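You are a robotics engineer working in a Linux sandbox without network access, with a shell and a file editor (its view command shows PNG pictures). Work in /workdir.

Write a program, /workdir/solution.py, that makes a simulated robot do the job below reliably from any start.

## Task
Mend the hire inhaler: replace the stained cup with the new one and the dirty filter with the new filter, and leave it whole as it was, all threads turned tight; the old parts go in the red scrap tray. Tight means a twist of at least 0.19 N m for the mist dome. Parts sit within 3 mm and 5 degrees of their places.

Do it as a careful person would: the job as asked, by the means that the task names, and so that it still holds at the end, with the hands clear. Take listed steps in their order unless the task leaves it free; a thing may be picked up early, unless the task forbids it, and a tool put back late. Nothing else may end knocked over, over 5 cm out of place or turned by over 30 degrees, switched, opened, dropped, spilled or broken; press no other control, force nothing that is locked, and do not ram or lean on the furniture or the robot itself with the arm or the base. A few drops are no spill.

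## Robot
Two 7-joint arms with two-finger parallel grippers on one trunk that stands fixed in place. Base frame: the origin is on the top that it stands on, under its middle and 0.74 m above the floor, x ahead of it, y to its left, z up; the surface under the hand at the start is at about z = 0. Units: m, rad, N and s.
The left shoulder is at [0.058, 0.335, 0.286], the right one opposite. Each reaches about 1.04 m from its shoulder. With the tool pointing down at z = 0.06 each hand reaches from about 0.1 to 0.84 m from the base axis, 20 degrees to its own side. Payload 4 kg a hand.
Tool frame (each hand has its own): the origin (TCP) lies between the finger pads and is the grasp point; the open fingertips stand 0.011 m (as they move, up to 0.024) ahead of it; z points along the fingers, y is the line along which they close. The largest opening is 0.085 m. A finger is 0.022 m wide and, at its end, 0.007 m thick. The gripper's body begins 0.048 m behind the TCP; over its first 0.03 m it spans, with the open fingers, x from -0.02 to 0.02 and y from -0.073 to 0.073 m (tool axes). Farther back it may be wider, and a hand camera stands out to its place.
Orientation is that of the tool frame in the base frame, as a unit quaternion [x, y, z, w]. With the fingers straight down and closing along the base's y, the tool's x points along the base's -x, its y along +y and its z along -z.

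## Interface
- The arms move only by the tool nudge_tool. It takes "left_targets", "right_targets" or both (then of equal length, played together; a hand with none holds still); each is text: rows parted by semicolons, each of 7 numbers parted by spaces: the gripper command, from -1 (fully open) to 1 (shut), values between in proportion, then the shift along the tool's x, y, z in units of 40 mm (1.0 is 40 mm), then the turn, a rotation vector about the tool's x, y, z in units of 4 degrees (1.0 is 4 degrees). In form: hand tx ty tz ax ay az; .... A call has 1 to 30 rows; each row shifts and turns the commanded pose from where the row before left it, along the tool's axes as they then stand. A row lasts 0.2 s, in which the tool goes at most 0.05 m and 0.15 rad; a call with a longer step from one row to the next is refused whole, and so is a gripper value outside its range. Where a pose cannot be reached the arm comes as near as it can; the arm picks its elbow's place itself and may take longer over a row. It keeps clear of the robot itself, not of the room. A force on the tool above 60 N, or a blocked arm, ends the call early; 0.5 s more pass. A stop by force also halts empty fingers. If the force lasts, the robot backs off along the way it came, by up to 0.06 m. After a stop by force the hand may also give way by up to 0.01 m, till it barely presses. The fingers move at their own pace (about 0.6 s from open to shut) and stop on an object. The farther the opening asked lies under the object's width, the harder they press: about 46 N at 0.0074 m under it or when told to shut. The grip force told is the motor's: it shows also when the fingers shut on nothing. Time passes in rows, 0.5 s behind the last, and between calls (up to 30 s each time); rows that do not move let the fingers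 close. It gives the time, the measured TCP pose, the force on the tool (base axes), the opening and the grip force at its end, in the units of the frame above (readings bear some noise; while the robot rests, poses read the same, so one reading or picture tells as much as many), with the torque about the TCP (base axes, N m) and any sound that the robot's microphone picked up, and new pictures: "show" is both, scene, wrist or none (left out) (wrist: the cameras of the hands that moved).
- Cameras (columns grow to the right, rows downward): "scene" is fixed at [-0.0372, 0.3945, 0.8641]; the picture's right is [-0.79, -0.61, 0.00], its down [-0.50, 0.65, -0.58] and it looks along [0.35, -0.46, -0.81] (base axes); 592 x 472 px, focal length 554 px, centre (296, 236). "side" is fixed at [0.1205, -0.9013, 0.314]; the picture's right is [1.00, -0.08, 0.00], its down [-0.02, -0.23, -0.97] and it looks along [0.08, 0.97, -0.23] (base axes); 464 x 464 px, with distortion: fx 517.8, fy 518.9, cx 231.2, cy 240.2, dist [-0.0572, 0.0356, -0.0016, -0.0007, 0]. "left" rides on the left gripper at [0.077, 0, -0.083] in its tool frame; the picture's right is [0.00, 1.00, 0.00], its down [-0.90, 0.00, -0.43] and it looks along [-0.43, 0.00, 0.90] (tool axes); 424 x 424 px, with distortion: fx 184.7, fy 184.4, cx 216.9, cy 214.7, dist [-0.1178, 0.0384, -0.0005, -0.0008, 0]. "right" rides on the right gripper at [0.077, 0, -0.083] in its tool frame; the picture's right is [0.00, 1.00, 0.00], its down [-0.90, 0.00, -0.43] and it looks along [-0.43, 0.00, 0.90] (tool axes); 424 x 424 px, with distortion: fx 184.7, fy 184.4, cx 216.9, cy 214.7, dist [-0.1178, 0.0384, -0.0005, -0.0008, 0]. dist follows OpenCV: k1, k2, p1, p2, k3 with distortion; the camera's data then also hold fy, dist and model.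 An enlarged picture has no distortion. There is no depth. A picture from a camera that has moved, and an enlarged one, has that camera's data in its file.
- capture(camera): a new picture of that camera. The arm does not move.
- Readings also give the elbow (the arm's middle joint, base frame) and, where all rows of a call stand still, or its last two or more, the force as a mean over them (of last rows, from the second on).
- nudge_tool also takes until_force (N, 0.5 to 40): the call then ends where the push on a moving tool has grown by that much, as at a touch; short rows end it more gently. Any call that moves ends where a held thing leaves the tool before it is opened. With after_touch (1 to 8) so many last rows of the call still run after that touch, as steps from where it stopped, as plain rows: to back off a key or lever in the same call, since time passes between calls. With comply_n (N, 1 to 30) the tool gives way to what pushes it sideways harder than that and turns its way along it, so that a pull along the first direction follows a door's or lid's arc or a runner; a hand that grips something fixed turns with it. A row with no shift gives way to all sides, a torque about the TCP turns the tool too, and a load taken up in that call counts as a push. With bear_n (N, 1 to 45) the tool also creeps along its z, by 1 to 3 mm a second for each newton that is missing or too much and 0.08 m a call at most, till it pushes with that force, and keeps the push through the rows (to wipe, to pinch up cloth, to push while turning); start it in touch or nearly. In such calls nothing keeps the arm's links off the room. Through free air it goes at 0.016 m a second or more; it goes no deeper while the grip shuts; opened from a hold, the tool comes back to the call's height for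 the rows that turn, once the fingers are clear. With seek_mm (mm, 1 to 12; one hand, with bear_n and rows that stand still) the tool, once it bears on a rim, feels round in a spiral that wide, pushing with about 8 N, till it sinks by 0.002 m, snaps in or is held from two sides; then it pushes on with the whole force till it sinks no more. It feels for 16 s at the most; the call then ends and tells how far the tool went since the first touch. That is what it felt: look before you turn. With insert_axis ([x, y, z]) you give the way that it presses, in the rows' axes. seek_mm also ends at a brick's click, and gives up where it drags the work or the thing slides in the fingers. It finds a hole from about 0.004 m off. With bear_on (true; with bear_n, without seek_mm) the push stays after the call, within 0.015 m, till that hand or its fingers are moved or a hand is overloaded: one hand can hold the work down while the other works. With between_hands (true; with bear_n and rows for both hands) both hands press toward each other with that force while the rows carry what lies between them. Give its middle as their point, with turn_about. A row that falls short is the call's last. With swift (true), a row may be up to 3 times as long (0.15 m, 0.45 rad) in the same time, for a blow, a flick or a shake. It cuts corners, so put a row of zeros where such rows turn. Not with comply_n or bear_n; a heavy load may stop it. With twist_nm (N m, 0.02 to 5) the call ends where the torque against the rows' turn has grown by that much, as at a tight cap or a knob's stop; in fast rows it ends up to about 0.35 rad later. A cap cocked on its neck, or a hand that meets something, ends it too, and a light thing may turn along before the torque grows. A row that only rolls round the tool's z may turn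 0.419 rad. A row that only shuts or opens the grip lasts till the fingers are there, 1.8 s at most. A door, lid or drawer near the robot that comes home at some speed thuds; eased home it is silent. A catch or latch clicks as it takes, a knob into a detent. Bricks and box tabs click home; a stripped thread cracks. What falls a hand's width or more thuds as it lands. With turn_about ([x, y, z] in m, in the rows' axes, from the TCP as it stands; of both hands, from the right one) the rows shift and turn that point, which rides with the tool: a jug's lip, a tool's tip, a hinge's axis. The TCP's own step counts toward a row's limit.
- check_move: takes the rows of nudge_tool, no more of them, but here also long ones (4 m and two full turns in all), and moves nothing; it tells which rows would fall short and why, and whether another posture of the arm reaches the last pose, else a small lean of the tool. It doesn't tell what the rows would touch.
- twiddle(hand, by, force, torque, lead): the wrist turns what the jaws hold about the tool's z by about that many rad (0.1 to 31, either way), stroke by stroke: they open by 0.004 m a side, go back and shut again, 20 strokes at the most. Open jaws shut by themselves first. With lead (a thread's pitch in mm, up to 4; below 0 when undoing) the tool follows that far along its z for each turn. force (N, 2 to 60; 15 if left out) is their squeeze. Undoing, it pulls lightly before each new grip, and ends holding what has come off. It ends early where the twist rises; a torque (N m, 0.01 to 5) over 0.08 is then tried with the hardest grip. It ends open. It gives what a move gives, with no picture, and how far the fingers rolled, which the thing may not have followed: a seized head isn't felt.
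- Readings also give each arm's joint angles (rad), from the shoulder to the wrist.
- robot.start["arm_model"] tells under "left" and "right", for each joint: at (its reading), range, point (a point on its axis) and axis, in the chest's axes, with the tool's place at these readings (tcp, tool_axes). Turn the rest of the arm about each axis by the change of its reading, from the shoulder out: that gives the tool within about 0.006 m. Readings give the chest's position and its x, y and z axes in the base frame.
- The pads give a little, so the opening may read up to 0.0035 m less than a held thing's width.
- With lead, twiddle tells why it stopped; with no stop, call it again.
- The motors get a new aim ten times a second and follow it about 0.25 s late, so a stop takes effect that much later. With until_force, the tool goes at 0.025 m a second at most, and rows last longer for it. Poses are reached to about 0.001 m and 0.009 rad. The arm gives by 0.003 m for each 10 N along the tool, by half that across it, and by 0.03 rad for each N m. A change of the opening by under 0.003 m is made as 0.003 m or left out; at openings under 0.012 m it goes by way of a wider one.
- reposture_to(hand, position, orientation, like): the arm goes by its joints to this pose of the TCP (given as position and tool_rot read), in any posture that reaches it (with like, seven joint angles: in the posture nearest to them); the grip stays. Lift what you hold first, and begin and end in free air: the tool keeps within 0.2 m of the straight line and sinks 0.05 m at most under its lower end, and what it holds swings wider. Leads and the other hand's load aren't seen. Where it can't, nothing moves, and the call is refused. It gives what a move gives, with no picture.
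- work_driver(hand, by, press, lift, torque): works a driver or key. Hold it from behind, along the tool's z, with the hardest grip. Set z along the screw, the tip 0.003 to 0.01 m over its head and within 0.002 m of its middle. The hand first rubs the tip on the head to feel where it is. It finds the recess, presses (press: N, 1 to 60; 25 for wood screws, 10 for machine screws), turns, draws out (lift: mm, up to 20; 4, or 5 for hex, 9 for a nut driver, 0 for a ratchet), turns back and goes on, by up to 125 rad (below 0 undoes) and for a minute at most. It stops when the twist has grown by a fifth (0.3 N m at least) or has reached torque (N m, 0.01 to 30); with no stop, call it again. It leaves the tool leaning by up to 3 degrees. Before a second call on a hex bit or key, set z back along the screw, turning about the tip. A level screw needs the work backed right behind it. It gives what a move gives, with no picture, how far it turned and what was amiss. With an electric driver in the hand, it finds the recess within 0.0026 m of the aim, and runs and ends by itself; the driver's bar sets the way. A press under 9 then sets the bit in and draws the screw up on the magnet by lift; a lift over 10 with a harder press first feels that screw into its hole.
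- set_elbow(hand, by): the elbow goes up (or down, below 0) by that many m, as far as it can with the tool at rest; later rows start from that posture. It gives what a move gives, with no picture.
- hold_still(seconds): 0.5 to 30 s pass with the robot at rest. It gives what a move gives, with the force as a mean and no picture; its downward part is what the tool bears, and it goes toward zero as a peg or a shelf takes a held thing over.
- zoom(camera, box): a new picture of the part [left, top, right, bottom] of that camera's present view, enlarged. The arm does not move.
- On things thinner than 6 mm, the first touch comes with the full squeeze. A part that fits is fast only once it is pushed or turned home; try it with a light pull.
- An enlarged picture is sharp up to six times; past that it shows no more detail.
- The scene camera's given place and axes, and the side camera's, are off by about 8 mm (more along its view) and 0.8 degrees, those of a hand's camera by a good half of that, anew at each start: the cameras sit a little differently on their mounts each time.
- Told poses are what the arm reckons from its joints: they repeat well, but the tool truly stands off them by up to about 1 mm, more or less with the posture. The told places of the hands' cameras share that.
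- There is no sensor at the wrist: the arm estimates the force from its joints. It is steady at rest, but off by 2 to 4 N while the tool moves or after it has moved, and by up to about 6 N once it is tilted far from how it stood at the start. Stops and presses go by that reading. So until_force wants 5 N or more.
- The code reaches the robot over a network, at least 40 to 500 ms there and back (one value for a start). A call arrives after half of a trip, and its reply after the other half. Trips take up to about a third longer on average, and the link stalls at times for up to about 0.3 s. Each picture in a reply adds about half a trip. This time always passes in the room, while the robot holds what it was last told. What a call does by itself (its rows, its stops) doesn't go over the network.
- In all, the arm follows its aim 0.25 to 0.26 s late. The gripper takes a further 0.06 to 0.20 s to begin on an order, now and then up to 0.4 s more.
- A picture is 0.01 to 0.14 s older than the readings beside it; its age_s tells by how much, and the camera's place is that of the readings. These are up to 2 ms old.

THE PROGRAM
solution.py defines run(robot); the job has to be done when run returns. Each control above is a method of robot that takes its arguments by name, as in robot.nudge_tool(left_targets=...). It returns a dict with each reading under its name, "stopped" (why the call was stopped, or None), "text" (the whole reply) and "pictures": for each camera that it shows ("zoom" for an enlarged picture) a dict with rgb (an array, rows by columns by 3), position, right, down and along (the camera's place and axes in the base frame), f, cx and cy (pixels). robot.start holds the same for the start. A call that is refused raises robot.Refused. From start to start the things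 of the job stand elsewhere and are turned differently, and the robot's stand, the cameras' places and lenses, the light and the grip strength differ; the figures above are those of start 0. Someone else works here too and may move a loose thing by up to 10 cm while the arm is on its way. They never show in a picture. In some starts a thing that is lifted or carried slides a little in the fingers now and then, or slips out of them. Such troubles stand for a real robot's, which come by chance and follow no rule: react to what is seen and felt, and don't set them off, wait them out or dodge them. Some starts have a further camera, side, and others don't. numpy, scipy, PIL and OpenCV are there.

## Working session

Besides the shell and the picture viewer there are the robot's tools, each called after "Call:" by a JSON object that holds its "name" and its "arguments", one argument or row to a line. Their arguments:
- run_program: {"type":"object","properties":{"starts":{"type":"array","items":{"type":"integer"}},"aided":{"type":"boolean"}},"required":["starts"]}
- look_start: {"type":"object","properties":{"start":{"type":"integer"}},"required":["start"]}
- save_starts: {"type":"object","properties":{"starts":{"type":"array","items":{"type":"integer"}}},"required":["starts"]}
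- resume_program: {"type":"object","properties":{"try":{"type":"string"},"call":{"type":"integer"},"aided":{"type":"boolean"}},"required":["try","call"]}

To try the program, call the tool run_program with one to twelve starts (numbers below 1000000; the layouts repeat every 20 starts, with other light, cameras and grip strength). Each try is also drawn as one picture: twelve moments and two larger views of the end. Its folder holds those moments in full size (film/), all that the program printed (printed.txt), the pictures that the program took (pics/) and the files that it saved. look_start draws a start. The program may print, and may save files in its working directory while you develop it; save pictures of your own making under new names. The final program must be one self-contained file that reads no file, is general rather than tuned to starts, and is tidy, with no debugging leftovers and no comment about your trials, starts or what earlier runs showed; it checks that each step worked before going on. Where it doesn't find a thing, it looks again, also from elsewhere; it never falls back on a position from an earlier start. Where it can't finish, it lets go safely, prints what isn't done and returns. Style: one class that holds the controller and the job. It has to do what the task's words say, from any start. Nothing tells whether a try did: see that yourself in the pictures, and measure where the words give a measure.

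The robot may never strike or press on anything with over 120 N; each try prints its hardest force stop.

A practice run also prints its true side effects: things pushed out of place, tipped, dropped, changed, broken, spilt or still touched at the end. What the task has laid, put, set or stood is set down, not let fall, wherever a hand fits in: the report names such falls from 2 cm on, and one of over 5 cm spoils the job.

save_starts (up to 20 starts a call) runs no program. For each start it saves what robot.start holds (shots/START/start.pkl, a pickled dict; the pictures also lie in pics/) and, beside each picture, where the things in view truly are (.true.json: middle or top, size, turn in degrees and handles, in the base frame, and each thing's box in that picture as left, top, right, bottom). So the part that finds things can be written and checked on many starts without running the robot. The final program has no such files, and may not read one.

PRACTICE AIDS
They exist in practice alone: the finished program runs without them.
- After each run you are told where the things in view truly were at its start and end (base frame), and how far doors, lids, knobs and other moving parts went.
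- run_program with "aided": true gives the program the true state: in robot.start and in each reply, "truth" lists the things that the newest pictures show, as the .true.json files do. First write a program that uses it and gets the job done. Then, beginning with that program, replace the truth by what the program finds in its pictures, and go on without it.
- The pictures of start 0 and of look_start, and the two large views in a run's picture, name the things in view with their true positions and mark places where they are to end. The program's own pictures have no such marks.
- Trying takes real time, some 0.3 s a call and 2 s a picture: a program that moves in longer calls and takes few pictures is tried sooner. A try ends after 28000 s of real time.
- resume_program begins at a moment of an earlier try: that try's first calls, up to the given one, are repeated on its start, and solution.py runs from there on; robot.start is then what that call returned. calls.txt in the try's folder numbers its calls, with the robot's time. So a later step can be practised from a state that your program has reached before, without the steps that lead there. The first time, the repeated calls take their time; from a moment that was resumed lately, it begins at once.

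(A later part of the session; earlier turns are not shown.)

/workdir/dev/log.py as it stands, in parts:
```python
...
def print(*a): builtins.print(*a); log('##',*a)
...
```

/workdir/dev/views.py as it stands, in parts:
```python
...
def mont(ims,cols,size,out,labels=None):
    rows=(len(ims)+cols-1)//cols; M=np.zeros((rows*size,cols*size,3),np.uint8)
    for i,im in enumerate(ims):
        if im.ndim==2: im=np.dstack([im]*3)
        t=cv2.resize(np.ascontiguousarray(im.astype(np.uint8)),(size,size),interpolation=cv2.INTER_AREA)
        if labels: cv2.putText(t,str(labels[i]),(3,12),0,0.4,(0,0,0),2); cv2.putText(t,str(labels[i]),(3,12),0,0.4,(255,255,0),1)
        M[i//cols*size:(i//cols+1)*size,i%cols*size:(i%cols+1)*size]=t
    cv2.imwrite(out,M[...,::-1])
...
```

```bash
cd /workdir && cat src/b_vision.py src/b_wide.py src/d_looking.py
```

```text
def project(view, points):
    """Picture coordinates of points, with the middle of the first pixel at (0, 0)."""
    local = (points - view.position) @ view.axes
    x, y = np.moveaxis(local[..., :2] / np.maximum(local[..., 2:], 0.01), -1, 0)
    k1, k2, p1, p2, k3 = view.dist
    square = np.minimum(x * x + y * y, 4.0)
    scale = 1 + square * (k1 + square * (k2 + square * k3))
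    bent = [x * scale + 2 * p1 * x * y + p2 * (square + 2 * x * x), y * scale + p1 * (square + 2 * y * y) + 2 * p2 * x * y]
    return view.centre + view.focal * np.stack(bent, -1) - 0.5


def remount(view, error):
    """Puts a view's camera off its told place by a shift and a turn, both in its own axes."""
    position, axes = view.told
    view.position, view.axes = position + axes @ error[:3], axes @ Rotation.from_rotvec(error[3:]).as_matrix()
    return view


def edge_field(rgb):
    """Each pixel's edge as a vector at twice the angle of its normal, and near unit length where the edge is clear."""
    image = cv2.GaussianBlur(np.log(rgb.astype(np.float32) + 20), (0, 0), 1.2)
    grey = image.mean(-1, keepdims=True)
    down, right = np.gradient(np.dstack([grey, 1.5 * (image - grey)]), axis=(0, 1))
    field = ((right + 1j * down) ** 2).sum(-1)
    field *= (abs(field) / 0.02 ** 2) ** 0.15 / (abs(field) + 0.004 ** 2)
    return np.dstack([field.real, field.imag]).astype(np.float32)


def sample(image, pixels):
    """An image's values at picture coordinates, and 0 outside it."""
    grid = pixels.reshape(-1, pixels.shape[-2], 2).astype(np.float32)
    return cv2.remap(image, grid, None, cv2.INTER_LINEAR).reshape(pixels.shape[:-1] + image.shape[2:])


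def outline(build, feet, axes, eye):
    """Short strokes along the edges of a round thing in many poses: their middles, and their spans (0 if hidden)."""
    along = dot(eye - feet, axes)[:, None]
    toward = eye - feet - along * axes
    away, toward = length(toward)[:, None], unit(toward)[:, None]
    feet, axes, across = feet[:, None], axes[:, None], np.cross(axes[:, None], toward)
    angles = np.linspace(-np.pi, np.pi, 40, endpoint=False)[:, None]
    middles, spans = [], []
    for radius, level, side, end in build.rings:
        seen = (side * (away * np.cos(angles.T) - radius) > 0) | (end * (along - level) > 0)
        middles.append(feet + level * axes + radius * (np.cos(angles) * toward + np.sin(angles) * across))
        spans.append(seen[..., None] * 2 * np.pi * radius / len(angles) * (np.cos(angles) * across - np.sin(angles) * toward))
    for radius, low, high in build.solids:
        cos = np.minimum(radius / away, 1)[..., None]
        for side in (-1, 1):
            middles.append(feet + np.linspace(low, high, 17)[1::2, None] * axes + radius * (cos * toward + side * np.sqrt(1 - cos ** 2) * across))
            spans.append(np.repeat((cos < 1) * (high - low) / 8 * axes, 8, axis=1))
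    return np.concatenate(middles, 1), np.concatenate(spans, 1)


def edge_match(view, field, build, feet, axes):
    """For each pose of a round thing, the share of its outline that runs along edges of the picture."""
    middles, spans = outline(build, feet, axes, view.position)
    pixels = project(view, middles)
    right, down = np.moveaxis(project(view, middles + 0.01 * spans) - pixels, -1, 0)
    sizes = np.hypot(right, down) + 1e-9
    normals = np.stack([down ** 2 - right ** 2, -2 * right * down], -1) / sizes[..., None]
    return dot(sample(field, pixels), normals).sum(1) / sizes.sum(1)


def fit(views, guess, reach, swing=0.0, slides=(1, 1, 1), turns=(1, 1, 1), decoy=np.inf):
    """The pose near one guess or many that suits the views best, found by sliding along and turning about the given axes.

    Poses count for less over the decoy, a place where the rings of something else could pass for the thing's own.
    """
    build, chance = BUILD[guess.name], np.random.default_rng(0)
    fields = [edge_field(view.rgb) for view in views]
    axes = np.atleast_2d(guess.axis)
    centres = guess.foot + build.height / 2 * axes
    count, turning = max(2400, len(axes)), swing > 0
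    for blur in np.geomspace(0.0016, 0.0001, 9):
        centres, axes = (np.repeat(values, count // len(values), axis=0) for values in (centres, axes))
        centres = centres + chance.uniform(-reach, reach, centres.shape) * slides
        axes = Rotation.from_rotvec(chance.uniform(-swing, swing, axes.shape) * turns).apply(axes)
        feet, matches = centres - build.height / 2 * axes, -0.25 * (length((centres - decoy)[:, :2]) < 0.025)
        for view, field in zip(views, fields):
            field = cv2.GaussianBlur(field, (0, 0), blur * view.focal[0] / length(centres[0] - view.position))
            for some in np.array_split(np.arange(len(axes)), len(axes) // 600 + 1):
                matches[some] += edge_match(view, field, build, feet[some], axes[some]) / len(views)
        count = max(count // 4, 600)
        best = np.argsort(-matches)[:count // 20]
        centres, axes = centres[best], axes[best]
        reach, swing = 1.5 * blur, turning * 3 * blur / build.height
    return Record(name=guess.name, foot=feet[best[0]], axis=axes[0], match=matches[best[0]])


def end_for_end(views, part, decoy):
    """The best fit of a part the other way round."""
    return fit(views, Record(name=part.name, foot=top_of(part), axis=-part.axis), 0.002, 0.03, decoy=decoy)


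def mount_error(sightings, tops):
    """The camera's error that makes sightings (view, index, pixel) of some tops agree, their places, and the misses left."""
    def misses(unknown):
        places = np.column_stack([unknown[6:].reshape(-1, 2), tops[:, 2]])
        return np.array([(project(remount(view, unknown[:6]), places[index]) - pixel) * length(places[index] - view.position) / view.focal
                         for view, index, pixel in sightings])

    best = least_squares(lambda unknown: np.append(misses(unknown) / 0.0004, unknown[:6] / np.repeat([0.005, 0.008], 3)),
                         np.append(np.zeros(6), tops[:, :2]), loss="soft_l1", x_scale=0.001).x
    return best[:6], best[6:].reshape(-1, 2), length(misses(best))


# Colours: how far the logarithms of red to green, blue to green and brightness lie from the table's, and their spreads.
COLOURS = {"table": [(0, 0, -0.1), (0.04, 0.04, 1.0)], "white": [(-0.075, 0.145, 0.2), (0.06, 0.07, 0.6)],
           "dark": [(-0.06, 0.12, -0.75), (0.09, 0.09, 0.45)], "blue": [(-0.48, 0.42, -0.2), (0.27, 0.2, 1.5)],
           "red": [(0.72, 0.1, -0.1), (0.35, 0.18, 1.5)], "green": [(-0.6, -0.22, -0.7), (0.4, 0.28, 1.5)],
           "brown": [(0.15, -0.28, -0.8), (0.16, 0.2, 1.5)]}


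def lattice(*values):
    return np.stack(np.meshgrid(*values, indexing="ij"), -1)


CELL = 0.01
ROOM = lattice(np.arange(-0.14, 0.81, CELL), np.arange(-0.65, 0.66, CELL), np.arange(0.005, 0.28, CELL))


def in_cells(volume, points):
    """The values, between the room's cells, at some points."""
    return ndimage.map_coordinates(volume, np.moveaxis(points - ROOM[0, 0, 0], -1, 0) / CELL, order=1, mode="nearest")


def tints(rgb):
    red, green, blue = logs = np.log(cv2.GaussianBlur(rgb.astype(np.float32), (0, 0), 0.8) + 4).transpose(2, 0, 1)
    return np.dstack([red - green, blue - green, logs.max(0) - np.percentile(logs.max(0), 68)])


def table_tint(views):
    """The colour that prevails on the table before the robot."""
    spots = lattice(np.arange(0.0, 0.45, 0.01), np.arange(-0.45, 0.45, 0.01), [0.0]).reshape(-1, 3)
    seen = np.vstack([sample(tints(view.rgb), project(view, spots)) for view in views])
    seen = seen[seen.any(1) & (seen[:, 2] > -0.6)] * [1, 1, 0]
    return np.median(seen[length(seen - np.median(seen, axis=0)) < 0.06], axis=0)


def likeness(view, colour):
    centre, spread = COLOURS[colour]
    return np.exp(-length((tints(view.rgb) - view.table - centre) / spread) ** 4).astype(np.float32)


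def votes(views, colour, points):
    """For each point, the share of the views that show a colour there, of those in which no finger hides it."""
    ayes, voters = 0.0, 0.06 * len(views)
    for view in views:
        free = ndimage.minimum_filter(tints(view.rgb)[..., 2], 9) > -1.1
        free[:max(int(project(view, view.tcp + view.tool @ [0.015, 0, 0.026])[1]), 0)] = True
        seen = sample(np.dstack([likeness(view, colour) * free, free]), project(view, points))
        ayes, voters = ayes + seen[..., 0], voters + seen[..., 1]
    return ayes / voters


def border(half_x, half_y, level):
    """Points along the sides of a level rectangle."""
    steps = np.linspace(-0.9, 0.9, 5)
    square = np.vstack([lattice(steps, [-1, 1], [1]).reshape(-1, 3), lattice([-1, 1], steps, [1]).reshape(-1, 3)])
    return square * [half_x, half_y, level]


def leaflet_border(beyond):
    flat = border(LEAFLET_HALF[0] + beyond, LEAFLET_HALF[1] + beyond, 0) + [0, LEAFLET_HALF[1], 0]
    return Rotation.from_euler("x", np.pi / 2 - LEAFLET_LEAN).apply(flat) + [0, 0.005, 0]


# Patterns of the large things: points where a colour is wanted, or with a weight below 0, is not.
INHALER_PATTERN = [("white", border(0.098, 0.058, 0.045), 0.7), ("white", border(0.113, 0.073, 0.045), -0.7),
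                   ("blue", BUILD[WELL].at + 0.025 * rim(UP, 12) + 0.06 * UP, 0.6), ("blue", BUILD[SOCKET].at + [[0, 0, 0.075]], 0.2)]
TRAY_PATTERN = [("red", border(0.069, 0.049, 0.024), 1.0), ("red", border(0.081, 0.061, 0.028), -1.0)]
LEAFLET_PATTERN = [("white", leaflet_border(-0.01), 0.7), ("white", leaflet_border(-0.07), 0.3), ("white", leaflet_border(0.012), -0.7)]


def locate(views, pattern):
    """The place and yaw at which a large thing's pattern suits the views best."""
    volumes = {colour: votes(views, colour, ROOM) ** 2 for colour in {entry[0] for entry in pattern}}
    poses = lattice(np.arange(0.0, 0.75, 0.02), np.arange(-0.56, 0.57, 0.02), YAWS).reshape(-1, 3)
    chance = np.random.default_rng(0)
    for reach in np.geomspace(0.02, 0.001, 9):
        at, ahead, aside = (values[:, None] for values in (poses * [1, 1, 0], heading(poses[:, 2]), heading(poses[:, 2] + np.pi / 2)))
        matches = sum(weight * in_cells(volumes[colour], at + points[:, :1] * ahead + points[:, 1:2] * aside + points * UP).mean(1)
                      for colour, points, weight in pattern)
        best = poses[np.argsort(-matches)[:100]]
        poses = np.repeat(best, 40, axis=0) + chance.uniform(-reach, reach, (4000, 3)) * [1, 1, 7]
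    return Record(at=best[0] * [1, 1, 0], yaw=best[0, 2], match=matches.max())


def shown(views, colour, points):
    """For each point, how well the view that suits best shows a colour there."""
    return np.max([sample(ndimage.minimum_filter(likeness(view, colour), 3), project(view, points)) for view in views], axis=0)


def colour_share(views, part):
    """How much of a band round a part has its colour, on the side that is turned to each of some views."""
    build, round_it, shares = BUILD[part.name], rim(part.axis, 24), []
    levels = np.linspace(0.003, 0.013, 5) + (part.name != DOME) * (build.height - 0.015)
    for view in views:
        facing = round_it[np.argsort(round_it @ (part.foot - view.position))[:7]]
        points = part.foot + levels[:, None, None] * part.axis + 0.95 * build.radius * facing
        shares.append(sample(likeness(view, build.colour), project(view, points)))
    return np.mean(shares)


def looks_clean(views, part):
    """Whether a filter is light on its upper side, where it doesn't shade itself."""
    upward = middle(part) + np.linspace(0, 0.016, 17)[:, None] * UP
    patch = upward[part_gap(upward, part) < -0.0015][-1] + 0.002 * rim(UP, 8)
    return np.median([sample(tints(view.rgb)[..., 2], project(view, patch)) for view in views]) > -0.2


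def right_way_round(view, part):
    """From -0.5 to 0.5: whether the end of a part that faces the camera shows a dark bore just if it should."""
    build, facing = BUILD[part.name], unit(view.position - middle(part)) @ part.axis
    radii = np.append(np.linspace(0.003, 0.012, 6), build.radius - 0.0013)[:, None, None]
    light = sample(tints(view.rgb)[..., 2], project(view, (top_of(part) if facing > 0 else part.foot) + radii * rim(part.axis, 24)))
    hollow = np.clip((np.median(light[-1]) - np.median(light[:-1])) / 0.22 - 1, -1, 1)
    return hollow * build.bore * (facing - np.clip(facing, -0.5, 0.5))

    # ---- Looking ----

    def lens(self, hand, picture):
        """A picture's camera, with its place corrected by what is known of how it sits on its mount."""
        told = np.array(picture["position"]), np.column_stack([picture["right"], picture["down"], picture["along"]])
        view = Record(hand=hand, told=told, rgb=picture["rgb"], dist=picture.get("dist", np.zeros(5)),
                      centre=np.array([picture["cx"], picture["cy"]]), focal=np.array([picture["f"], picture.get("fy", picture["f"])]),
                      tcp=self.tcp(hand), tool=self.axes(hand), table=self.table_tints.get(hand))
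        return remount(view, self.mount_errors.get(hand, np.zeros(6)))

    def picture(self, hand, points=None, margin=0.0):
        """A picture from the hand's camera: the whole of it, or the part round some points enlarged."""
        if points is None:
            return self.lens(hand, self.call("capture", camera=hand)["pictures"][hand])
        start = self.robot.start
        first = self.lens(hand, start["pictures"][hand])
        points = (np.atleast_2d(points)[:, None] + margin * rim(UP, 8)).reshape(-1, 3)
        as_at_start = Rotation.from_quat(start[hand + "_tool_rot"]).apply((points - self.tcp(hand)) @ self.axes(hand))
        pixels = project(first, start[hand + "_position"] + as_at_start)
        whole = np.array(first.rgb.shape[1::-1])
        size = int(np.clip(np.ptp(pixels, axis=0).max(), whole.min() / 6, whole.min()))
        corner = np.clip((pixels.min(0) + pixels.max(0) - size) / 2, 0, whole - size).astype(int)
        return self.lens(hand, self.call("zoom", camera=hand, box=[*corner.tolist(), *(corner + size).tolist()])["pictures"]["zoom"])

    def vantage(self, hand, point, options, slope=0.0, lowest=0.0):
        """The pose, with the first axes that will do, from which the camera sees a point best: near, and that far from the vertical."""
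        slants, distances = pairs(np.radians(np.arange(-12.0, 29.0, 4.0)), np.arange(0.13, 0.45, 0.02))
        rays, places = np.column_stack([-np.sin(slants), 0 * slants, np.cos(slants)]), []
        for rank, axes in enumerate(options):
            tcps = point - (CAMERA_AT + distances[:, None] * rays) @ axes.T
            turned = np.broadcast_to(axes, (len(tcps), 3, 3))
            sight = self.gap(hand, point - np.linspace(0.04, 0.12, 9)[:, None, None] * rays @ axes.T, ("clutter",)).min(0)
            cost = (0.015 * rank + distances + 0.2 * abs(slants + yaw_and_lean(axes)[1] - slope) + 10 * np.maximum(0.015 - sight, 0)
                    + 30 * np.maximum(0.015 - self.own_clearance(hand, tcps, turned), 0) + 30 * np.maximum(lowest - tcps[:, 2], 0)
                    + 20 * np.maximum(0.03 - elbow_up(hand, tcps, turned).room, 0) + 0.5 * self.misgiving(hand, tcps, turned))
            places.append(Record(cost=cost.min(), tcp=tcps[cost.argmin()], axes=axes))
            if cost.min() < 0.25:
                break
        return min(places, key=lambda place: place.cost)

    def peer(self, hand, points, axes, margin):
        """A close view of some points from above, with the hand turned as given if it can be."""
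        points, (yaw, lean) = np.atleast_2d(points), yaw_and_lean(axes)
        options = tool_axes(*pairs(yaw + np.array([0, -0.5, 0.5]), [np.clip(lean, -0.3, 0.3), 0.0, -0.2, 0.2]))
        place = self.vantage(hand, np.append(points[:, :2].mean(0), points[:, 2].max()), options)
        self.travel(hand, place.tcp, place.axes)
        return self.picture(hand, points, margin)

    def handiest(self, point):
        """Makes way for the hand that has the most freedom over a point, and tells which it is."""
        hand = min(HANDS, key=lambda hand: abs(length((point - SHOULDER[hand])[:2]) - 0.46) + 0.03 * self.resting(hand))
        self.withdraw(OTHER[hand])
        return hand

    def walk_round(self, point, margin):
        """Slanting views of a point from three sides, with the fingers higher than any part can stand."""
        hand, views = self.handiest(point), []
        for side in bearing_of(hand, point) + np.array([-2.0, 0.0, 2.0]):
            options = tool_axes(*pairs(side + np.array([0, -0.3, 0.3, -0.6, 0.6, -1.0, 1.0]), [0.35, 0.1, -0.15]))
            place = self.vantage(hand, point + 0.02 * UP, options, 0.65, 0.175)
            if place.cost < 0.8:
                self.travel(hand, place.tcp, place.axes)
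                views.append(self.picture(hand, point, margin))
        return views

    def overlook(self, hand):
        """Pictures of the table from several places high above it, which differ from one time to the next."""
        self.withdraw(OTHER[hand])
        views = []
        for x, y in ((0.47, 0.44), (0.62, 0.1), (0.36, 0.06), (0.16, -0.16)):
            eye = np.array([x, y * SIDE[hand], 0.41])
            axes = tool_axes(bearing_of(hand, eye), -0.2)
            stance = stance_of(hand, eye - axes @ CAMERA_AT, axes) + np.sin(2.0 * self.rounds) * np.array([0, 0.06, -0.3, 0, 0])
            self.travel(hand, *pose_of(hand, stance))
            if self.asked[hand] < WIDEST:
                self.set_jaws(hand, WIDEST)
            views.append(self.picture(hand))
        tint = self.table_tints.setdefault(hand, table_tint(views))
        for view in views:
            view.table = tint
        return views
```

```bash
cd /workdir && cat src/c_motion.py; cat dev/views.py dev/mc.py dev/build.sh dev/final.sh dev/ed.py
```

```text
class InhalerMender:
    """Drives the two arms and does the repair. A step that goes wrong raises RuntimeError and is begun anew."""

    def __init__(self, robot):
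        self.robot = robot
        self.readings = dict(robot.start)
        self.sounds = []
        self.asked = {hand: WIDEST for hand in HANDS}
        self.aim = {hand: (self.tcp(hand), self.axes(hand)) for hand in HANDS}
        self.held = {hand: None for hand in HANDS}
        self.touching = {hand: False for hand in HANDS}
        self.mount_errors, self.table_tints = {}, {}
        self.dead_ends = {hand: [] for hand in HANDS}
        self.rounds = 0
        self.parts, self.last_seen = {}, {}
        self.seated, self.fallen = {DOME, CAP, OLD_CUP, OLD_FILTER}, set()
        self.inhaler = self.tray = self.leaflet = self.overview = self.clutter = None

    # ---- Talking to the robot ----

    def call(self, control, **arguments):
        try:
            reply = getattr(self.robot, control)(**arguments)
        except self.robot.Refused as refusal:
            raise RuntimeError(f"the robot refused {control}: {refusal}") from refusal
        self.readings.update(reply)
        self.sounds += re.findall("snap|pop", " ".join(re.findall("heard:.*", reply["text"])))
        return reply

    def tcp(self, hand):
        return np.array(self.readings[hand + "_position"])

    def axes(self, hand):
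        return Rotation.from_quat(self.readings[hand + "_tool_rot"]).as_matrix()

    def opening(self, hand):
        return self.readings[hand + "_opening"]

    def force(self, hand):
        return np.array(self.readings[hand + "_ft_force"])

    def twist(self, hand):
        return self.readings[hand + "_torque"][2]

    def holds(self, hand, width):
        return self.opening(hand) > self.asked[hand] + 0.002 and abs(self.opening(hand) - width) < 0.006

    def rows(self, hand, tcps, axes):
        """The rows that lead from the commanded pose through the given poses."""
        grip = np.clip(1 - 2 * self.asked[hand] / WIDEST, -1, 1)
        rows, (last_tcp, last_axes) = [], self.aim[hand]
        for tcp, turned in zip(tcps, axes):
            shift = (tcp - last_tcp) @ last_axes / 0.04
            turn = Rotation.from_matrix(last_axes.T @ turned).as_rotvec(degrees=True) / 4
            rows.append(" ".join(f"{value:.5f}" for value in (grip, *shift, *turn)))
            last_tcp, last_axes = tcp, turned
        return rows

    def reckon(self, hand, doubt=0.0):
        """Draws the reckoned command toward the measured pose, which scatters round it by half a millimetre."""
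        tcp, axes = self.aim[hand]
        turn = Rotation.from_matrix(self.axes(hand).T @ axes).as_rotvec()
        self.aim[hand] = (self.tcp(hand) + np.clip(doubt * (tcp - self.tcp(hand)), -0.0006, 0.0006),
                          self.axes(hand) @ Rotation.from_rotvec(doubt * turn).as_matrix())

    def follow(self, hand, tcps, axes, **options):
        """Goes through poses, one to a row, and tells whether it got to the last."""
        rows, way, stopped = self.rows(hand, tcps, axes), tcps[-1] - self.aim[hand][0], False
        while rows and not stopped:
            reply = self.call("nudge_tool", **{hand + "_targets": ";".join(rows[:30])}, **options)
            rows, stopped = rows[30:], reply["stopped"] or "out of reach" in reply["text"]
        self.aim[hand] = tcps[-1], axes[-1]
        if stopped and "on the row's line" in reply["text"] and "until_force" in options:
            self.aim[hand] = tcps[-1] + dot(self.tcp(hand) - tcps[-1], unit(way)) * unit(way), axes[-1]
        elif stopped or "bear_n" in options:
            self.reckon(hand)
        elif not self.touching[hand]:
            self.reckon(hand, np.clip(1 - length(way) / 0.3, 0.3, 0.7))
        load = self.held[hand]
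        if load and (not self.holds(hand, load.width) or "left the tool" in reply["text"]):
            self.held[hand] = None
            self.fallen |= {load.name} - self.seated
            self.lose(in_room(load, self.tcp(hand), self.axes(hand)))
            raise RuntimeError(f"the {load.name} slipped out of the fingers")
        return not stopped

    def in_reach(self, hand, tcps, axes):
        rows = ";".join(self.rows(hand, tcps, axes))
        return "fall short" not in self.call("check_move", **{hand + "_targets": rows})["text"]

    def line(self, hand, tcp, axes=None, step=0.02):
        start, start_axes = self.aim[hand]
        turn = np.zeros(3) if axes is None else Rotation.from_matrix(start_axes.T @ axes).as_rotvec()
        count = int(max(length(tcp - start) / step, length(turn) / 0.12) - 1e-6) + 1
        shares = np.arange(1, count + 1)[:, None] / count
        return start + shares * (tcp - start), start_axes @ Rotation.from_rotvec(shares * turn).as_matrix()

    def move(self, hand, tcp, axes=None, step=0.02, **options):
        return self.follow(hand, *self.line(hand, tcp, axes, step), **options)

    def rise(self, hand, by, step=0.02):
        self.touching[hand] = False
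        self.move(hand, self.aim[hand][0] + by * UP, None, step)

    def stay(self, hand, rows, **options):
        tcp, axes = self.aim[hand]
        return self.follow(hand, [tcp] * rows, [axes] * rows, **options)

    def set_jaws(self, hand, opening):
        self.asked[hand] = opening
        self.stay(hand, 1)

    def gives_way(self, hand, force):
        """Pushes down with about that force, and tells whether the hand sank."""
        before = self.tcp(hand)[2]
        self.move(hand, np.append(self.aim[hand][0][:2], before - force * GIVE), step=0.002)
        return before - self.tcp(hand)[2] > 0.45 * force * GIVE

    def comes_off(self, hand, most):
        """Pulls up harder and harder, up to that force, and tells whether the part in the fingers came along."""
        before, (tcp, axes) = self.tcp(hand)[2], self.aim[hand]
        for lift in np.arange(0.002, most * GIVE + 0.009, 0.0015):
            self.move(hand, tcp + lift * UP, axes, 0.001)
            if self.tcp(hand)[2] > before + 0.003 and self.force(hand)[2] > -6:
                return True
            if self.force(hand)[2] < -most:
                break
        self.move(hand, self.aim[hand][0] + self.force(hand)[2] * GIVE * UP, axes, 0.002)
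        return False

    def ease(self, hand):
        """Takes the push off the hand."""
        if self.tcp(hand)[2] > self.aim[hand][0][2] + 0.001:
            self.move(hand, np.append(self.aim[hand][0][:2], self.tcp(hand)[2]), step=0.002)

    def lower(self, hand, height, push=7):
        """Feels its way straight down to a height, and tells how far above it the hand was held up."""
        self.touching[hand] = True
        for _ in range(4):
            arrived = self.move(hand, np.append(self.aim[hand][0][:2], height), step=0.004, until_force=push)
            if arrived or self.tcp(hand)[2] < height + 0.0035 or not self.gives_way(hand, push + 4):
                break
        self.ease(hand)
        return self.tcp(hand)[2] - height

    # ---- Keeping clear ----

    def gap(self, hand, points, ignore=()):
        """Distance from points to the nearest thing that this hand could meet."""
        other = OTHER[hand]
        gaps = [trunk_gap(points) - 0.004, arm_gap(points, other, *rest_pose(other), elbow_up(other, *rest_pose(other)).elbow)]
        if "table" not in ignore:
            gaps.append(points[..., 2] + 0.003)
        if "other arm" not in ignore:
            gaps.append(arm_gap(points, other, self.tcp(other), self.axes(other), np.array(self.readings[other + "_elbow"])))
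        if self.inhaler and "inhaler" not in ignore:
            gaps.append(box_gap(to_local(self.inhaler, points) - BODY_HALF[2] * UP, BODY_HALF - 0.004) - 0.004)
        if self.inhaler and "seats" not in ignore:
            local = to_local(self.inhaler, points)
            gaps += [cylinder_gap(local, seat.at, UP, seat.radius - 0.0015, 0, seat.height) for seat in (BUILD[WELL], BUILD[SOCKET])]
        if self.tray:
            local = to_local(self.tray, points) - TRAY_HALF[2] * UP
            gaps.append(np.maximum(box_gap(local, TRAY_HALF), -box_gap(local[..., :2], TRAY_HALF[:2] - 0.006)))
        if self.leaflet:
            gaps.append(leaflet_gap(to_local(self.leaflet, points)) - 0.005)
        if self.clutter is not None and "clutter" not in ignore:
            gaps.append(np.maximum(in_cells(self.clutter, points), points[..., 2] - CLUTTER_TOP))
        return np.min(gaps + [part_gap(points, part) for name, part in self.parts.items() if name not in ignore], axis=0)

    def clearance(self, hand, tcps, axes, balls, ignore=()):
        """The free space round the forearm and some balls that ride with the tool, for each of some poses."""
        arm = elbow_up(hand, tcps, axes)
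        forearm = arm.wrist[:, None] + np.array([0.25, 0.5, 0.75, 1.0])[:, None] * (arm.elbow - arm.wrist)[:, None]
        radii = np.append(balls[:, 3], [0.055] * 4)
        return (self.gap(hand, np.concatenate([carried(balls, tcps, axes), forearm], 1), ignore) - radii).min(1)

    def own_clearance(self, hand, tcps, axes):
        """The free space round the hand and what is between its jaws. A filter also keeps from over the open mouthpiece."""
        load, opening = self.held[hand], max(self.opening(hand), self.asked[hand])
        free = self.clearance(hand, tcps, axes, np.vstack([hand_balls(opening), load_balls(load) if load else swept_balls(opening)]))
        if load and load.name in FILTERS:
            free = np.minimum(free, length((tcps - self.seat_of(DOME))[:, :2]) - 0.02)
        return free

    def misgiving(self, hand, tcps, axes):
        """A cost for poses like those to which the hand has found no way before."""
        return sum(np.exp(-(length(tcps - tcp) / 0.15) ** 2 - ((axes - turned) ** 2).sum((-2, -1)) / 0.5) for tcp, turned in self.dead_ends[hand])

    def awkwardness(self, hand, tcps, axes, opening, ignore=()):
        """A cost for working at each of some poses, infinite where the hand doesn't fit or reach."""
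        stops = (tcps, tcps + 0.05 * UP)
        free = np.minimum(*(self.clearance(hand, stop, axes, hand_balls(opening), (*ignore, "other arm")) for stop in stops))
        low, high = (elbow_up(hand, stop, axes) for stop in stops)
        room = np.minimum(low.room, high.room)
        cost = (100 * np.maximum(0.02 - free, 0) + 3 * np.maximum(0.3 - room, 0) + 2 * np.maximum(0.4 - low.flex, 0)
                + 4 * np.maximum(length((tcps - SHOULDER[hand])[:, :2]) - 0.5, 0) + 10 * self.misgiving(hand, tcps, axes)
                + 2 * np.arccos(np.minimum(-axes[:, 2, 2], 1)) + 0.05 * abs(low.joints[:, 6]))
        return np.where((free > 0.002) & (room > 0), cost, np.inf)

    def clear_routes(self, hand, tcp, axes):
        """Routes by way of two stops that touch nothing: the short and roomy ones first, then the narrow ones."""
        ends = np.array([stance_of(hand, self.tcp(hand), self.axes(hand)), stance_of(hand, tcp, axes)])
        rolled = -SIDE[hand] * self.readings[hand + "_joint angles"][6]
        ends[0, 2] = rolled + wrap(ends[0, 2] - rolled)
        end_tcps, end_axes = pose_of(hand, ends)
        end_free = self.own_clearance(hand, end_tcps, end_axes) - 0.002
        end_arm = elbow_up(hand, end_tcps, end_axes)
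        least_room, least_flex = min(0.0, *end_arm.room - 0.01), min(0.3, *end_arm.flex * 0.7)

        def passable(start, end, count, wanted):
            tcps, turned = pose_of(hand, np.linspace(start, end, count))
            arm, wanted = elbow_up(hand, tcps, turned), np.minimum(wanted, (end_free + 0.1 * length(tcps[:, None] - end_tcps)).min(1))
            return arm.room.min() > least_room and arm.flex.min() > least_flex and all(self.own_clearance(hand, tcps, turned) > wanted)

        stops = ends[:, None] + DETOURS
        leaving, arriving = pose_of(hand, stops)[0]
        leg, lowest = leaving[:, None] - arriving, np.minimum.outer(leaving[:, 2], arriving[:, 2])
        detours = abs(DETOURS) @ [2, 1, 0.2, 0.5, 1]
        for wanted in (0.018, 0.005):
            costs = length(leg) + np.add.outer(detours, detours) + 20 * length(leg[..., :2]) * np.maximum(0.15 - lowest, 0)
            for _ in range(200):
                first, last = np.unravel_index(costs.argmin(), costs.shape)
                stances = np.array([ends[0], stops[0, first], stops[1, last], ends[1]])
                if costs[first, last] == np.inf:
                    break
                costs[first] += 0.02 if passable(*stances[:2], 12, wanted) else np.inf
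                costs[:, last] += 0.02 if passable(*stances[2:], 12, wanted) else np.inf
                if costs[first, last] < np.inf and passable(*stances[1:3], 40, wanted):
                    tcps, turned = pose_of(hand, np.linspace(stances[:-1], stances[1:], 30, axis=1).reshape(-1, 5))
                    tcps[0], turned[0], tcps[-1], turned[-1] = *self.aim[hand], tcp, axes
                    yield tcps, turned
                costs[first, last] = np.inf

    def travel(self, hand, tcp, axes):
        """Takes the hand to a pose by a clear route; where none is in reach, it mends the arm's posture and tries again."""
        self.touching[hand] = False
        for tries in range(3):
            if tries == 2 and self.resting(OTHER[hand]) and not self.resting(hand):
                self.unfold(hand)
            elif tries:
                self.call("set_elbow", hand=hand, by=0.2)
                self.reckon(hand)
            for _, (tcps, turned) in zip(range(8), self.clear_routes(hand, tcp, axes)):
                if self.in_reach(hand, *paced(tcps, turned, 30)):
                    if self.follow(hand, *paced(tcps, turned)):
                        return
                    break
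        self.dead_ends[hand].append((tcp, axes))
        raise RuntimeError(f"the {hand} hand finds no clear way")

    def unfold(self, hand):
        """Brings the arm, high over everything, to its rest pose with the elbow on top."""
        tcp, axes = rest_pose(hand)
        self.rise(hand, 0.37 - self.tcp(hand)[2], 0.04)
        self.call("reposture_to", hand=hand, position=(tcp + 0.03 * UP).tolist(),
                  orientation=Rotation.from_matrix(axes).as_quat().tolist(), like=elbow_up(hand, tcp, axes).joints.tolist())
        self.reckon(hand)
        self.move(hand, tcp, axes)

    def resting(self, hand):
        return length(self.tcp(hand) - rest_pose(hand)[0]) < 0.04

    def withdraw(self, hand):
        if not self.resting(hand):
            self.travel(hand, *rest_pose(hand))
            angles = self.readings[hand + "_joint angles"]
            if abs(angles[2]) > 0.35 or angles[5] < 0:
                self.unfold(hand)
import sys,pickle,glob,numpy as np,cv2
def load(run):
    V=pickle.load(open(glob.glob(f'/workdir/runs/{run}/views.pkl')[0],'rb'))
    T={h:table_tint([v['view'] for v in V if 'overlook' in v['who'] and v['view'].hand==h][:4]) for h in HANDS}
    for v in V: v['view'].table=T[v['view'].hand]
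    return V
def mont(ims,cols,size,out,labels=None):
    rows=(len(ims)+cols-1)//cols; M=np.zeros((rows*size,cols*size,3),np.uint8)
    for i,im in enumerate(ims):
        if im.ndim==2: im=np.dstack([im]*3)
        t=cv2.resize(np.ascontiguousarray(im.astype(np.uint8)),(size,size),interpolation=cv2.INTER_AREA)
        if labels: cv2.putText(t,str(labels[i]),(3,12),0,0.4,(0,0,0),2); cv2.putText(t,str(labels[i]),(3,12),0,0.4,(255,255,0),1)
        M[i//cols*size:(i//cols+1)*size,i%cols*size:(i%cols+1)*size]=t
    cv2.imwrite(out,M[...,::-1])
import os
def lib():
    src=''.join(open(f).read() for f in sorted(glob.glob('/workdir/src/*.py')))
    open(f'/tmp/lib_{os.getpid()}.py','w').write(src); sys.path.insert(0,'/tmp')
    m=__import__(f'lib_{os.getpid()}'); np.set_printoptions(precision=2,suppress=True,linewidth=200)
    return {k:v for k,v in vars(m).items() if not k.startswith('__')}
globals().update(lib())
RUNS=[os.path.basename(os.path.dirname(f)) for f in sorted(glob.glob('/workdir/runs/02[0-2]_*/views.pkl'))]
def true_part(v,n):
    t=v['truth'][n]; return Record(name=n,foot=np.array([*t['centre'][:2],t['foot_top_z'][0]]),axis=UP)
def draw(view,parts,im=None,col=(255,0,255)):
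    im=view.rgb.copy() if im is None else im
    for p in parts:
        m,s=outline(BUILD[p.name],p.foot[None],p.axis[None],view.position)
        for q in project(view,m[0][length(s[0])>0]): cv2.circle(im,tuple((q*8).round().astype(int).tolist()),10,col,-1,cv2.LINE_AA,3)
    return im
def cal(run):
    V=load(run); C=pickle.load(open('/tmp/cal.pkl','rb')).get(run)
    for v in V:
        if C: remount(v['view'],C[v['view'].hand])
    return V
def inhaler(v):
    t=v['truth']['hire inhaler']; return Record(at=np.array([*t['centre'][:2],0.]),yaw=np.radians(t['yaw']))
def frame(v,n):
    t=v['truth'][n]; f=Record(at=np.array([*t['centre'][:2],0.]),yaw=np.radians(t['yaw']))
    if n=='leaflet': f.at=to_base(f,np.array([0,-0.0965,0]))
    return f
def stub(views):
    start=pickle.load(open('/workdir/shots/0/start.pkl','rb'))
    s=InhalerMender(Record(start=start)); s.overview=views; return s
from views import *
import copy,time,collections
def world(run):
    V=pickle.load(open(f'/workdir/runs/{run}/views.pkl','rb'))
    s=stub([v['view'] for v in V[:8]])
    for h in HANDS:
        vs=[v for v in s.overview if v.hand==h]; t=table_tint(vs)
        for v in vs: v.table=t
        tcp,ax=rest_pose(h); s.readings.update({h+'_position':tcp,h+'_tool_rot':Rotation.from_matrix(ax).as_quat(),h+'_elbow':elbow_up(h,tcp,ax).elbow,h+'_joint angles':elbow_up(h,tcp,ax).joints}); s.aim[h]=tcp,ax
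    s.take_stock(NEW_CUP,NEW_FILTER); return s
def fall(s,name,rng):
    while True:
        p=s.inhaler.at+np.append(rng.normal([-0.06,0],[0.08,0.14]),0); a=rng.uniform(-np.pi,np.pi)
        tilt=DOME_TILT if name==DOME else np.pi/2
        ax=np.cos(tilt)*UP+np.sin(tilt)*heading(np.float64(a)); d=np.cross(UP,heading(np.float64(a)))
        def at(p):
            q=resting_on(name,s.beneath(p),ax); return q,s.gap('left',load_balls(q)[:,:3],(name,'table','other arm','clutter')).min()
        if s.level(p)==BODY_TOP or at(p)[1]<0: continue
        for _ in range(int(rng.exponential(0.05)/0.001)):
            if at(p+0.001*d)[1]<0: break
            p=p+0.001*d
        return at(p)
if __name__=='__main__':
    rng=np.random.default_rng(int(sys.argv[1])); T=collections.Counter(); bad=[]
    for run in sys.argv[2:]:
        s=world(run); base=copy.deepcopy(s.parts)
        for name in (DOME,CAP,NEW_CUP,NEW_FILTER):
            for k in range(5):
                s.parts=copy.deepcopy(base); s.seated-={name}; s.parts[name],g=fall(s,name,rng); t=time.time()
                grip=s.best_grip(name,other_grips,lambda h,l:Record(cost=0))
                T[name,grip.cost<np.inf]+=1
                if grip.cost==np.inf:
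                    p=s.parts[name]; m=middle(p); bad.append((run,p))
                    print(run,name,m.round(3),'inh',to_local(s.inhaler,m)[:2].round(3),'ax',round(np.degrees(wrap(np.arctan2(p.axis[1],p.axis[0])-s.inhaler.yaw))),'trunk %.3f leaf %.3f'%(trunk_gap(m),leaflet_gap(to_local(s.leaflet,m))),'parts %.3f'%min(part_gap(m,q) for n,q in s.parts.items() if n!=name),'tray',s.level(m))
    print(T); pickle.dump(bad,open(f'/tmp/bad{sys.argv[1]}.pkl','wb'))
#!/bin/bash
cd /workdir; cat src/*.py dev/log.py dev/real.py "$@" > solution.py; python3 dev/lint.py; python3 -c "import ast;ast.parse(open('solution.py').read())"
#!/bin/bash
cd /workdir; cat src/*.py > solution.py; python3 dev/lint.py; python3 -c "import ast;ast.parse(open('solution.py').read())"; wc solution.py
def sub(p,a,b,c=1):
    s=open(p).read(); assert a in s,(p,a); open(p,'w').write(s.replace(a,b) if c==0 else s.replace(a,b,c))
def block(p,a,b,new):
    s=open(p).read(); i=s.index(a); j=s.index(b,i) if b else len(s); open(p,'w').write(s[:i]+new+s[j:])
A,P,VI,W,C,D,E,F=['/workdir/src/'+n for n in('a_geometry.py','b_parts.py','b_vision.py','b_wide.py','c_motion.py','d_looking.py','e_finding.py','f_job.py')]
```

```bash
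cd /workdir && ls runs | tail -30; cat runs/032_start138/printed.txt; ls runs/032_start138/pics | tail -80 | tr '\n' ' '; ls runs/033_start136; cat runs/033_start136/printed.txt | tail -20
```

```text
028_start116
028_start117
029_start115
030_start115
031_start105
031_start108
031_start110
031_start117
031_start202
031_start206
031_start207
031_start209
031_start211
031_start213
031_start218
031_start219
032_start132
032_start133
032_start134
032_start135
032_start136
032_start137
032_start138
032_start139
032_start140
032_start141
032_start142
032_start143
033_start136
033_start138
Trouble: the filter cap slipped out of the fingers.
The mist dome took a twist of 0.57 N m.
Trouble: the new filter slipped out of the fingers.
Trouble: the new filter is not to be found.
Trouble: the new filter is not to be found.
Trouble: the new filter is not to be found.
Trouble: the new filter is not to be found.
Trouble: the new filter is not to be found.
Trouble: the new filter is not to be found.
Trouble: the new filter is not to be found.
Not done: fitting the new filter; pressing the filter cap on; a last look at the dirty filter; a last look at the stained cup.
844_zoom.json 844_zoom.png 847_right.json 847_right.png 850_right.json 850_right.png 853_right.json 853_right.png 856_right.json 856_right.png 864_left.json 864_left.png 867_left.json 867_left.png 871_left.json 871_left.png 874_left.json 874_left.png 879_zoom.json 879_zoom.png 882_zoom.json 882_zoom.png 885_zoom.json 885_zoom.png 892_zoom.json 892_zoom.png 895_zoom.json 895_zoom.png 898_zoom.json 898_zoom.png 907_zoom.json 907_zoom.png 910_zoom.json 910_zoom.png 913_zoom.json 913_zoom.png 917_zoom.json 917_zoom.png 920_zoom.json 920_zoom.png 923_zoom.json 923_zoom.png 932_zoom.json 932_zoom.png 935_zoom.json 935_zoom.png 938_zoom.json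 938_zoom.png 942_zoom.json 942_zoom.png 945_zoom.json 945_zoom.png 949_zoom.json 949_zoom.png 954_zoom.json 954_zoom.png 957_zoom.json 957_zoom.png 960_zoom.json 960_zoom.png 963_right.json 963_right.png 966_right.json 966_right.png 969_right.json 969_right.png 972_right.json 972_right.png 980_left.json 980_left.png 983_left.json 983_left.png 986_left.json 986_left.png 989_left.json 989_left.png 995_zoom.json 995_zoom.png 998_zoom.json 998_zoom.png calls.txt
film
film.png
log.txt
pics
printed.txt
solution.py
views.pkl
The mist dome took a twist of 0.95 N m.
The inhaler is mended.
REAL 537 CPU 45
```

```bash
cd /workdir && cat dev/log.py dev/real.py dev/drop.py dev/t_sock.py
```

```text
np.set_printoptions(precision=4,suppress=True,linewidth=200)
import time,pickle,copy,traceback,builtins
LOG=open('log.txt','w')
def log(*a): builtins.print(*a,file=LOG,flush=True)
def print(*a): builtins.print(*a); log('##',*a)
class Logged(InhalerMender):
    def __init__(s,robot):
        super().__init__(robot); s.truth={}; s.take(robot.start); s.t0=time.time(); s.n=0; s.views=[]; s.fresh=[]
    def take(s,r):
        if r.get('pictures'):
            s.fresh=[t['name'] for t in r.get('truth') or []]
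            for t in r.get('truth') or []:
                if t['name']!='leaflet' or np.hypot(*t['centre'][:2])<0.78: s.truth[t['name']]=t
    def call(s,control,**a):
        s.n+=1
        assert s.n<1300,'too long'
        r=super().call(control,**a); s.take(r)
        h=a.get('hand') or ('left' if 'left_targets' in a else 'right' if 'right_targets' in a else None)
        extra=[l for l in r['text'].split('\n') if not l.startswith(('t:','left_','right_','chest')) and 'joints allow' not in l]
        who='/'.join(f.name for f in traceback.extract_stack()[:-1] if f.name in dir(InhalerMender) and f.name not in('mend','attempt','follow','move','call','stay'))
        if control=='check_move':
            if 'fall short' in r['text']: log(s.n,'   check',who,extra)
        elif h:
            y,l=np.degrees(yaw_and_lean(s.axes(h)))
            o={k:v for k,v in a.items() if not k.endswith('targets') and k not in('hand','position','orientation','like','insert_axis')}
            log(f"{s.n} {who} t={r['t']:.0f} {h[0]} p={s.tcp(h)} y={y:.1f} l={l:.1f} F={r[h+'_ft_force']} T={r[h+'_torque']} o={s.opening(h)} gf={r[h+'_gripper_force']} q={np.round(r[h+'_joint angles'],1).tolist()} {o or ''} {extra or ''}")
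        return r
    def picture(s,hand,points=None,margin=0.0):
        v=super().picture(hand,points,margin)
        who='/'.join(f.name for f in traceback.extract_stack()[:-1] if f.name in dir(s) and f.name not in('mend','attempt'))
        v.index=len(s.views); v.load=s.held[hand]
        s.views.append(copy.deepcopy(dict(view=v,who=who,n=s.n,points=points,truth={k:s.truth[k] for k in s.truth},fresh=s.fresh,parts=s.parts,seated=s.seated,inhaler=s.inhaler,tray=s.tray,about=getattr(s,'about',None))))
        log(s.n,'   picture',len(s.views)-1,who)
        return v
    def finish(s):
        pickle.dump(s.views,open('views.pkl','wb')); print('REAL',round(time.time()-s.t0),'CPU',round(time.process_time()))


_fit,_locate,_share,_mount=fit,locate,colour_share,mount_error
ME=[]
def fit(views,guess,*a,**k):
    f=_fit(views,guess,*a,**k); s=ME[0]; who=traceback.extract_stack()[-2].name
    if who in('calibrate','<listcomp>'): return f
    who=traceback.extract_stack()[-3].name+'/'+who; n=f.name; t=s.truth.get(n); err=None
    if t and n in s.fresh: err=((f.foot+(0.028 if n==DOME else BUILD[n].height/2)*f.axis-t['centre'])@views[0].tool*1e3).round(1).tolist(),t['tilt']
    if n in(WELL,SOCKET) and 'hire inhaler' in s.fresh:
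        t=s.truth['hire inhaler']; err=((f.foot-to_base(Record(at=np.array([*t['centre'][:2],0.]),yaw=np.radians(t['yaw'])),BUILD[n].at))@views[0].tool*1e3).round(1).tolist()
    log('   FIT',who,n,'m=%.2f'%f.match,'moved',((f.foot-guess.foot)@views[0].tool*1e3).round(1).tolist() if np.ndim(guess.foot)==1 else f.foot,'tilt',round(np.degrees(np.arccos(np.clip(f.axis[2],-1,1)))),'err',err)
    return f
def locate(views,p):
    f=_locate(views,p); log('   LOCATE',f.at,round(np.degrees(f.yaw)),round(f.match,2)); return f
def colour_share(v,p):
    c=_share(v,p); log('   SHARE',round(c,2)); return c
def mount_error(a,b):
    e,xy,m=_mount(a,b); log('   CAL',(e*1e3).round(1).tolist(),xy.ravel(),(np.percentile(m,[50,75,100])*1e3).round(2)); return e,xy,m
class Real(Logged):
    pass
def run(robot):
    s=Real(robot); ME.append(s)
    try: s.mend()
    except Exception: print(traceback.format_exc()[-200:]); log(traceback.format_exc())
    s.finish()


class Real(Logged):
    """Drops parts on purpose, to practise the recovery."""
    def __init__(s,robot):
        super().__init__(robot)
        s.rng=np.random.default_rng(int(abs(robot.start['left_position'][0])*1e4)+int(robot.start['pictures']['left']['rgb'].sum())%1000)
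        s.todo=list(s.rng.choice(DROPS,NDROP,replace=False)); print('DROPS',[str(x) for x in s.todo])
    def follow(s,hand,tcps,axes,**o):
        load=s.held[hand]
        if load and load.name in s.todo and traceback.extract_stack()[-2].name=='travel' and len(tcps)>2:
            s.todo.remove(load.name); k=int(s.rng.integers(1,len(tcps)-1))
            super().follow(hand,tcps[:k],axes[:k]); was=s.asked[hand]; s.held[hand]=None
            s.asked[hand]=min(WIDEST,2*BUILD[load.name].radius+0.01)
            super().follow(hand,[tcps[k]]*2,[axes[k]]*2); log('## DROP',load.name,s.tcp(hand))
            s.asked[hand]=was; s.held[hand]=load
            return super().follow(hand,[tcps[k]]*3,[axes[k]]*3)
        return super().follow(hand,tcps,axes,**o)
    def find(s,name):
        lost=name not in s.parts
        try: return super().find(name)
        finally:
            if lost:
                t=s.truth.get(name); p=s.parts.get(name)
                log('## FOUND',name,p and ((p.foot+(0.028 if name==DOME else BUILD[name].height/2)*p.axis).round(3),p.axis.round(2)),'true',t and (t['centre'],t['tilt']))
DROPS=[DOME,CAP,OLD_CUP,NEW_CUP,OLD_FILTER,NEW_FILTER]; NDROP=4
from views import *
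import re
for f in sorted(glob.glob('/workdir/runs/02[68]_*/log.txt'))[int(sys.argv[1])::2]:
    run=f.split('/')[-2]; V=None; pics=[]; n=0
    for l in open(f):
        m=re.search(r'picture (\d+) (\S+)',l)
        if m and 'walk_round' in m[2]: pics.append(int(m[1]))
        m=re.match(r'   FIT find/find (\w+ filter) m=(\S+) moved \[([^]]*)\] tilt (\d+)',l)
        if m and n<3:
            if V is None: V=pickle.load(open(f.replace('log.txt','views.pkl'),'rb'))
            v=V[pics[-1]]; s=stub(None); s.inhaler,s.tray=v['inhaler'],v['tray']; name=m[1]
            foot=np.array(m[3].split(),float)
            if length((foot-s.seat_of(name))[:2])<0.02:
                views=[V[k]['view'] for k in pics]; spot=v['points']; n+=1
                reach=0.02 if length((spot-s.seat_of(name))[:2])<0.002 else 0.06
                p=fit(views,s.likely_poses(name,spot,reach),0.0005,0.01,decoy=s.seat_of(name)); q=end_for_end(views,p,s.seat_of(name))
                t=v['truth'].get(name)
                print(run[1:3],run[-3:],name[:3],reach,'was',m[2],m[4],'now %.2f %.2f'%(p.match,q.match),(middle(p)-s.seat_of(name))*1e3,'az %.2f share %.2f'%(p.axis[2],colour_share(views,p)),'true' if t and length(middle(p)-t['centre'])<0.005 else 'FALSE',flush=True)
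        if l.startswith('   FIT'): pics=[]
    del V
```

```bash
cd /workdir && tail -5 runs/032_start138/calls.txt | cut -c1-200; python3 - <<'E'
import glob,re,cv2,numpy as np
fs=sorted(glob.glob('/workdir/runs/032_start138/pics/*_zoom.png'),key=lambda f:int(f.split('/')[-1].split('_')[0]))
ns=[int(f.split('/')[-1].split('_')[0]) for f in fs]
allp=sorted(int(f.split('/')[-1].split('_')[0]) for f in glob.glob('/workdir/runs/032_start138/pics/*_right.png'))
print(allp)
print(ns)
E
cat runs/032_start138/pics/879_zoom.json
```

```text
1111 2781.0 s check_move
1112 2785.8 s nudge_tool
1113 2786.4 s zoom
1114 2791.4 s check_move
1115 2798.5 s nudge_tool
[0, 29, 33, 36, 40, 220, 223, 226, 229, 399, 402, 405, 408, 505, 509, 512, 515, 625, 628, 631, 635, 741, 744, 747, 750, 847, 850, 853, 856, 963, 966, 969, 972, 1069, 1072, 1075, 1078]
[44, 48, 52, 56, 59, 63, 67, 71, 75, 81, 85, 89, 92, 96, 99, 103, 106, 110, 114, 118, 144, 160, 164, 172, 184, 188, 192, 251, 254, 258, 261, 265, 273, 274, 279, 286, 292, 296, 304, 305, 310, 344, 353, 357, 364, 376, 379, 383, 391, 392, 430, 433, 436, 446, 450, 453, 458, 461, 464, 471, 474, 477, 481, 484, 488, 496, 499, 502, 538, 541, 544, 551, 554, 557, 562, 566, 569, 575, 579, 582, 591, 594, 597, 601, 605, 608, 616, 619, 622, 657, 660, 663, 671, 674, 677, 681, 685, 688, 695, 698, 701, 710, 713, 716, 721, 724, 727, 732, 735, 738, 773, 776, 779, 786, 790, 793, 801, 804, 807, 816, 819, 822, 827, 830, 833, 838, 841, 844, 879, 882, 885, 892, 895, 898, 907, 910, 913, 917, 920, 923, 932, 935, 938, 942, 945, 949, 954, 957, 960, 995, 998, 1001, 1008, 1011, 1014, 1018, 1022, 1025, 1028, 1031, 1034, 1039, 1042, 1045, 1049, 1052, 1055, 1060, 1063, 1066, 1101, 1104, 1107, 1114, 1117, 1120, 1124, 1128, 1131, 1141, 1144, 1147, 1156, 1159, 1162, 1166, 1169,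 1172, 1177, 1180, 1183]
{"position": [0.2863, 0.0612, 0.2302], "right": [-0.7224, -0.6914, -0.0006], "down": [-0.4844, 0.5054, 0.714], "along": [-0.4934, 0.5161, -0.7002], "f": 756.8, "cx": 217.4, "cy": 646.3, "age_s": 0.032}
```

```bash
cd /workdir/dev && cat > t_seat0.py <<'E'
from views import *
ns=[376,379,383,391,392,430,433,436,446,450,453,458,461,464,471,474,477,481,484,488,496,499,502,538]
ims=[cv2.imread(f'/workdir/runs/032_start138/pics/{n}_zoom.png')[...,::-1] for n in ns]
mont(ims,6,260,'/workdir/pics/m138.png',ns)
E
OMP_NUM_THREADS=1 python3 t_seat0.py
```

```text
(no output)
```

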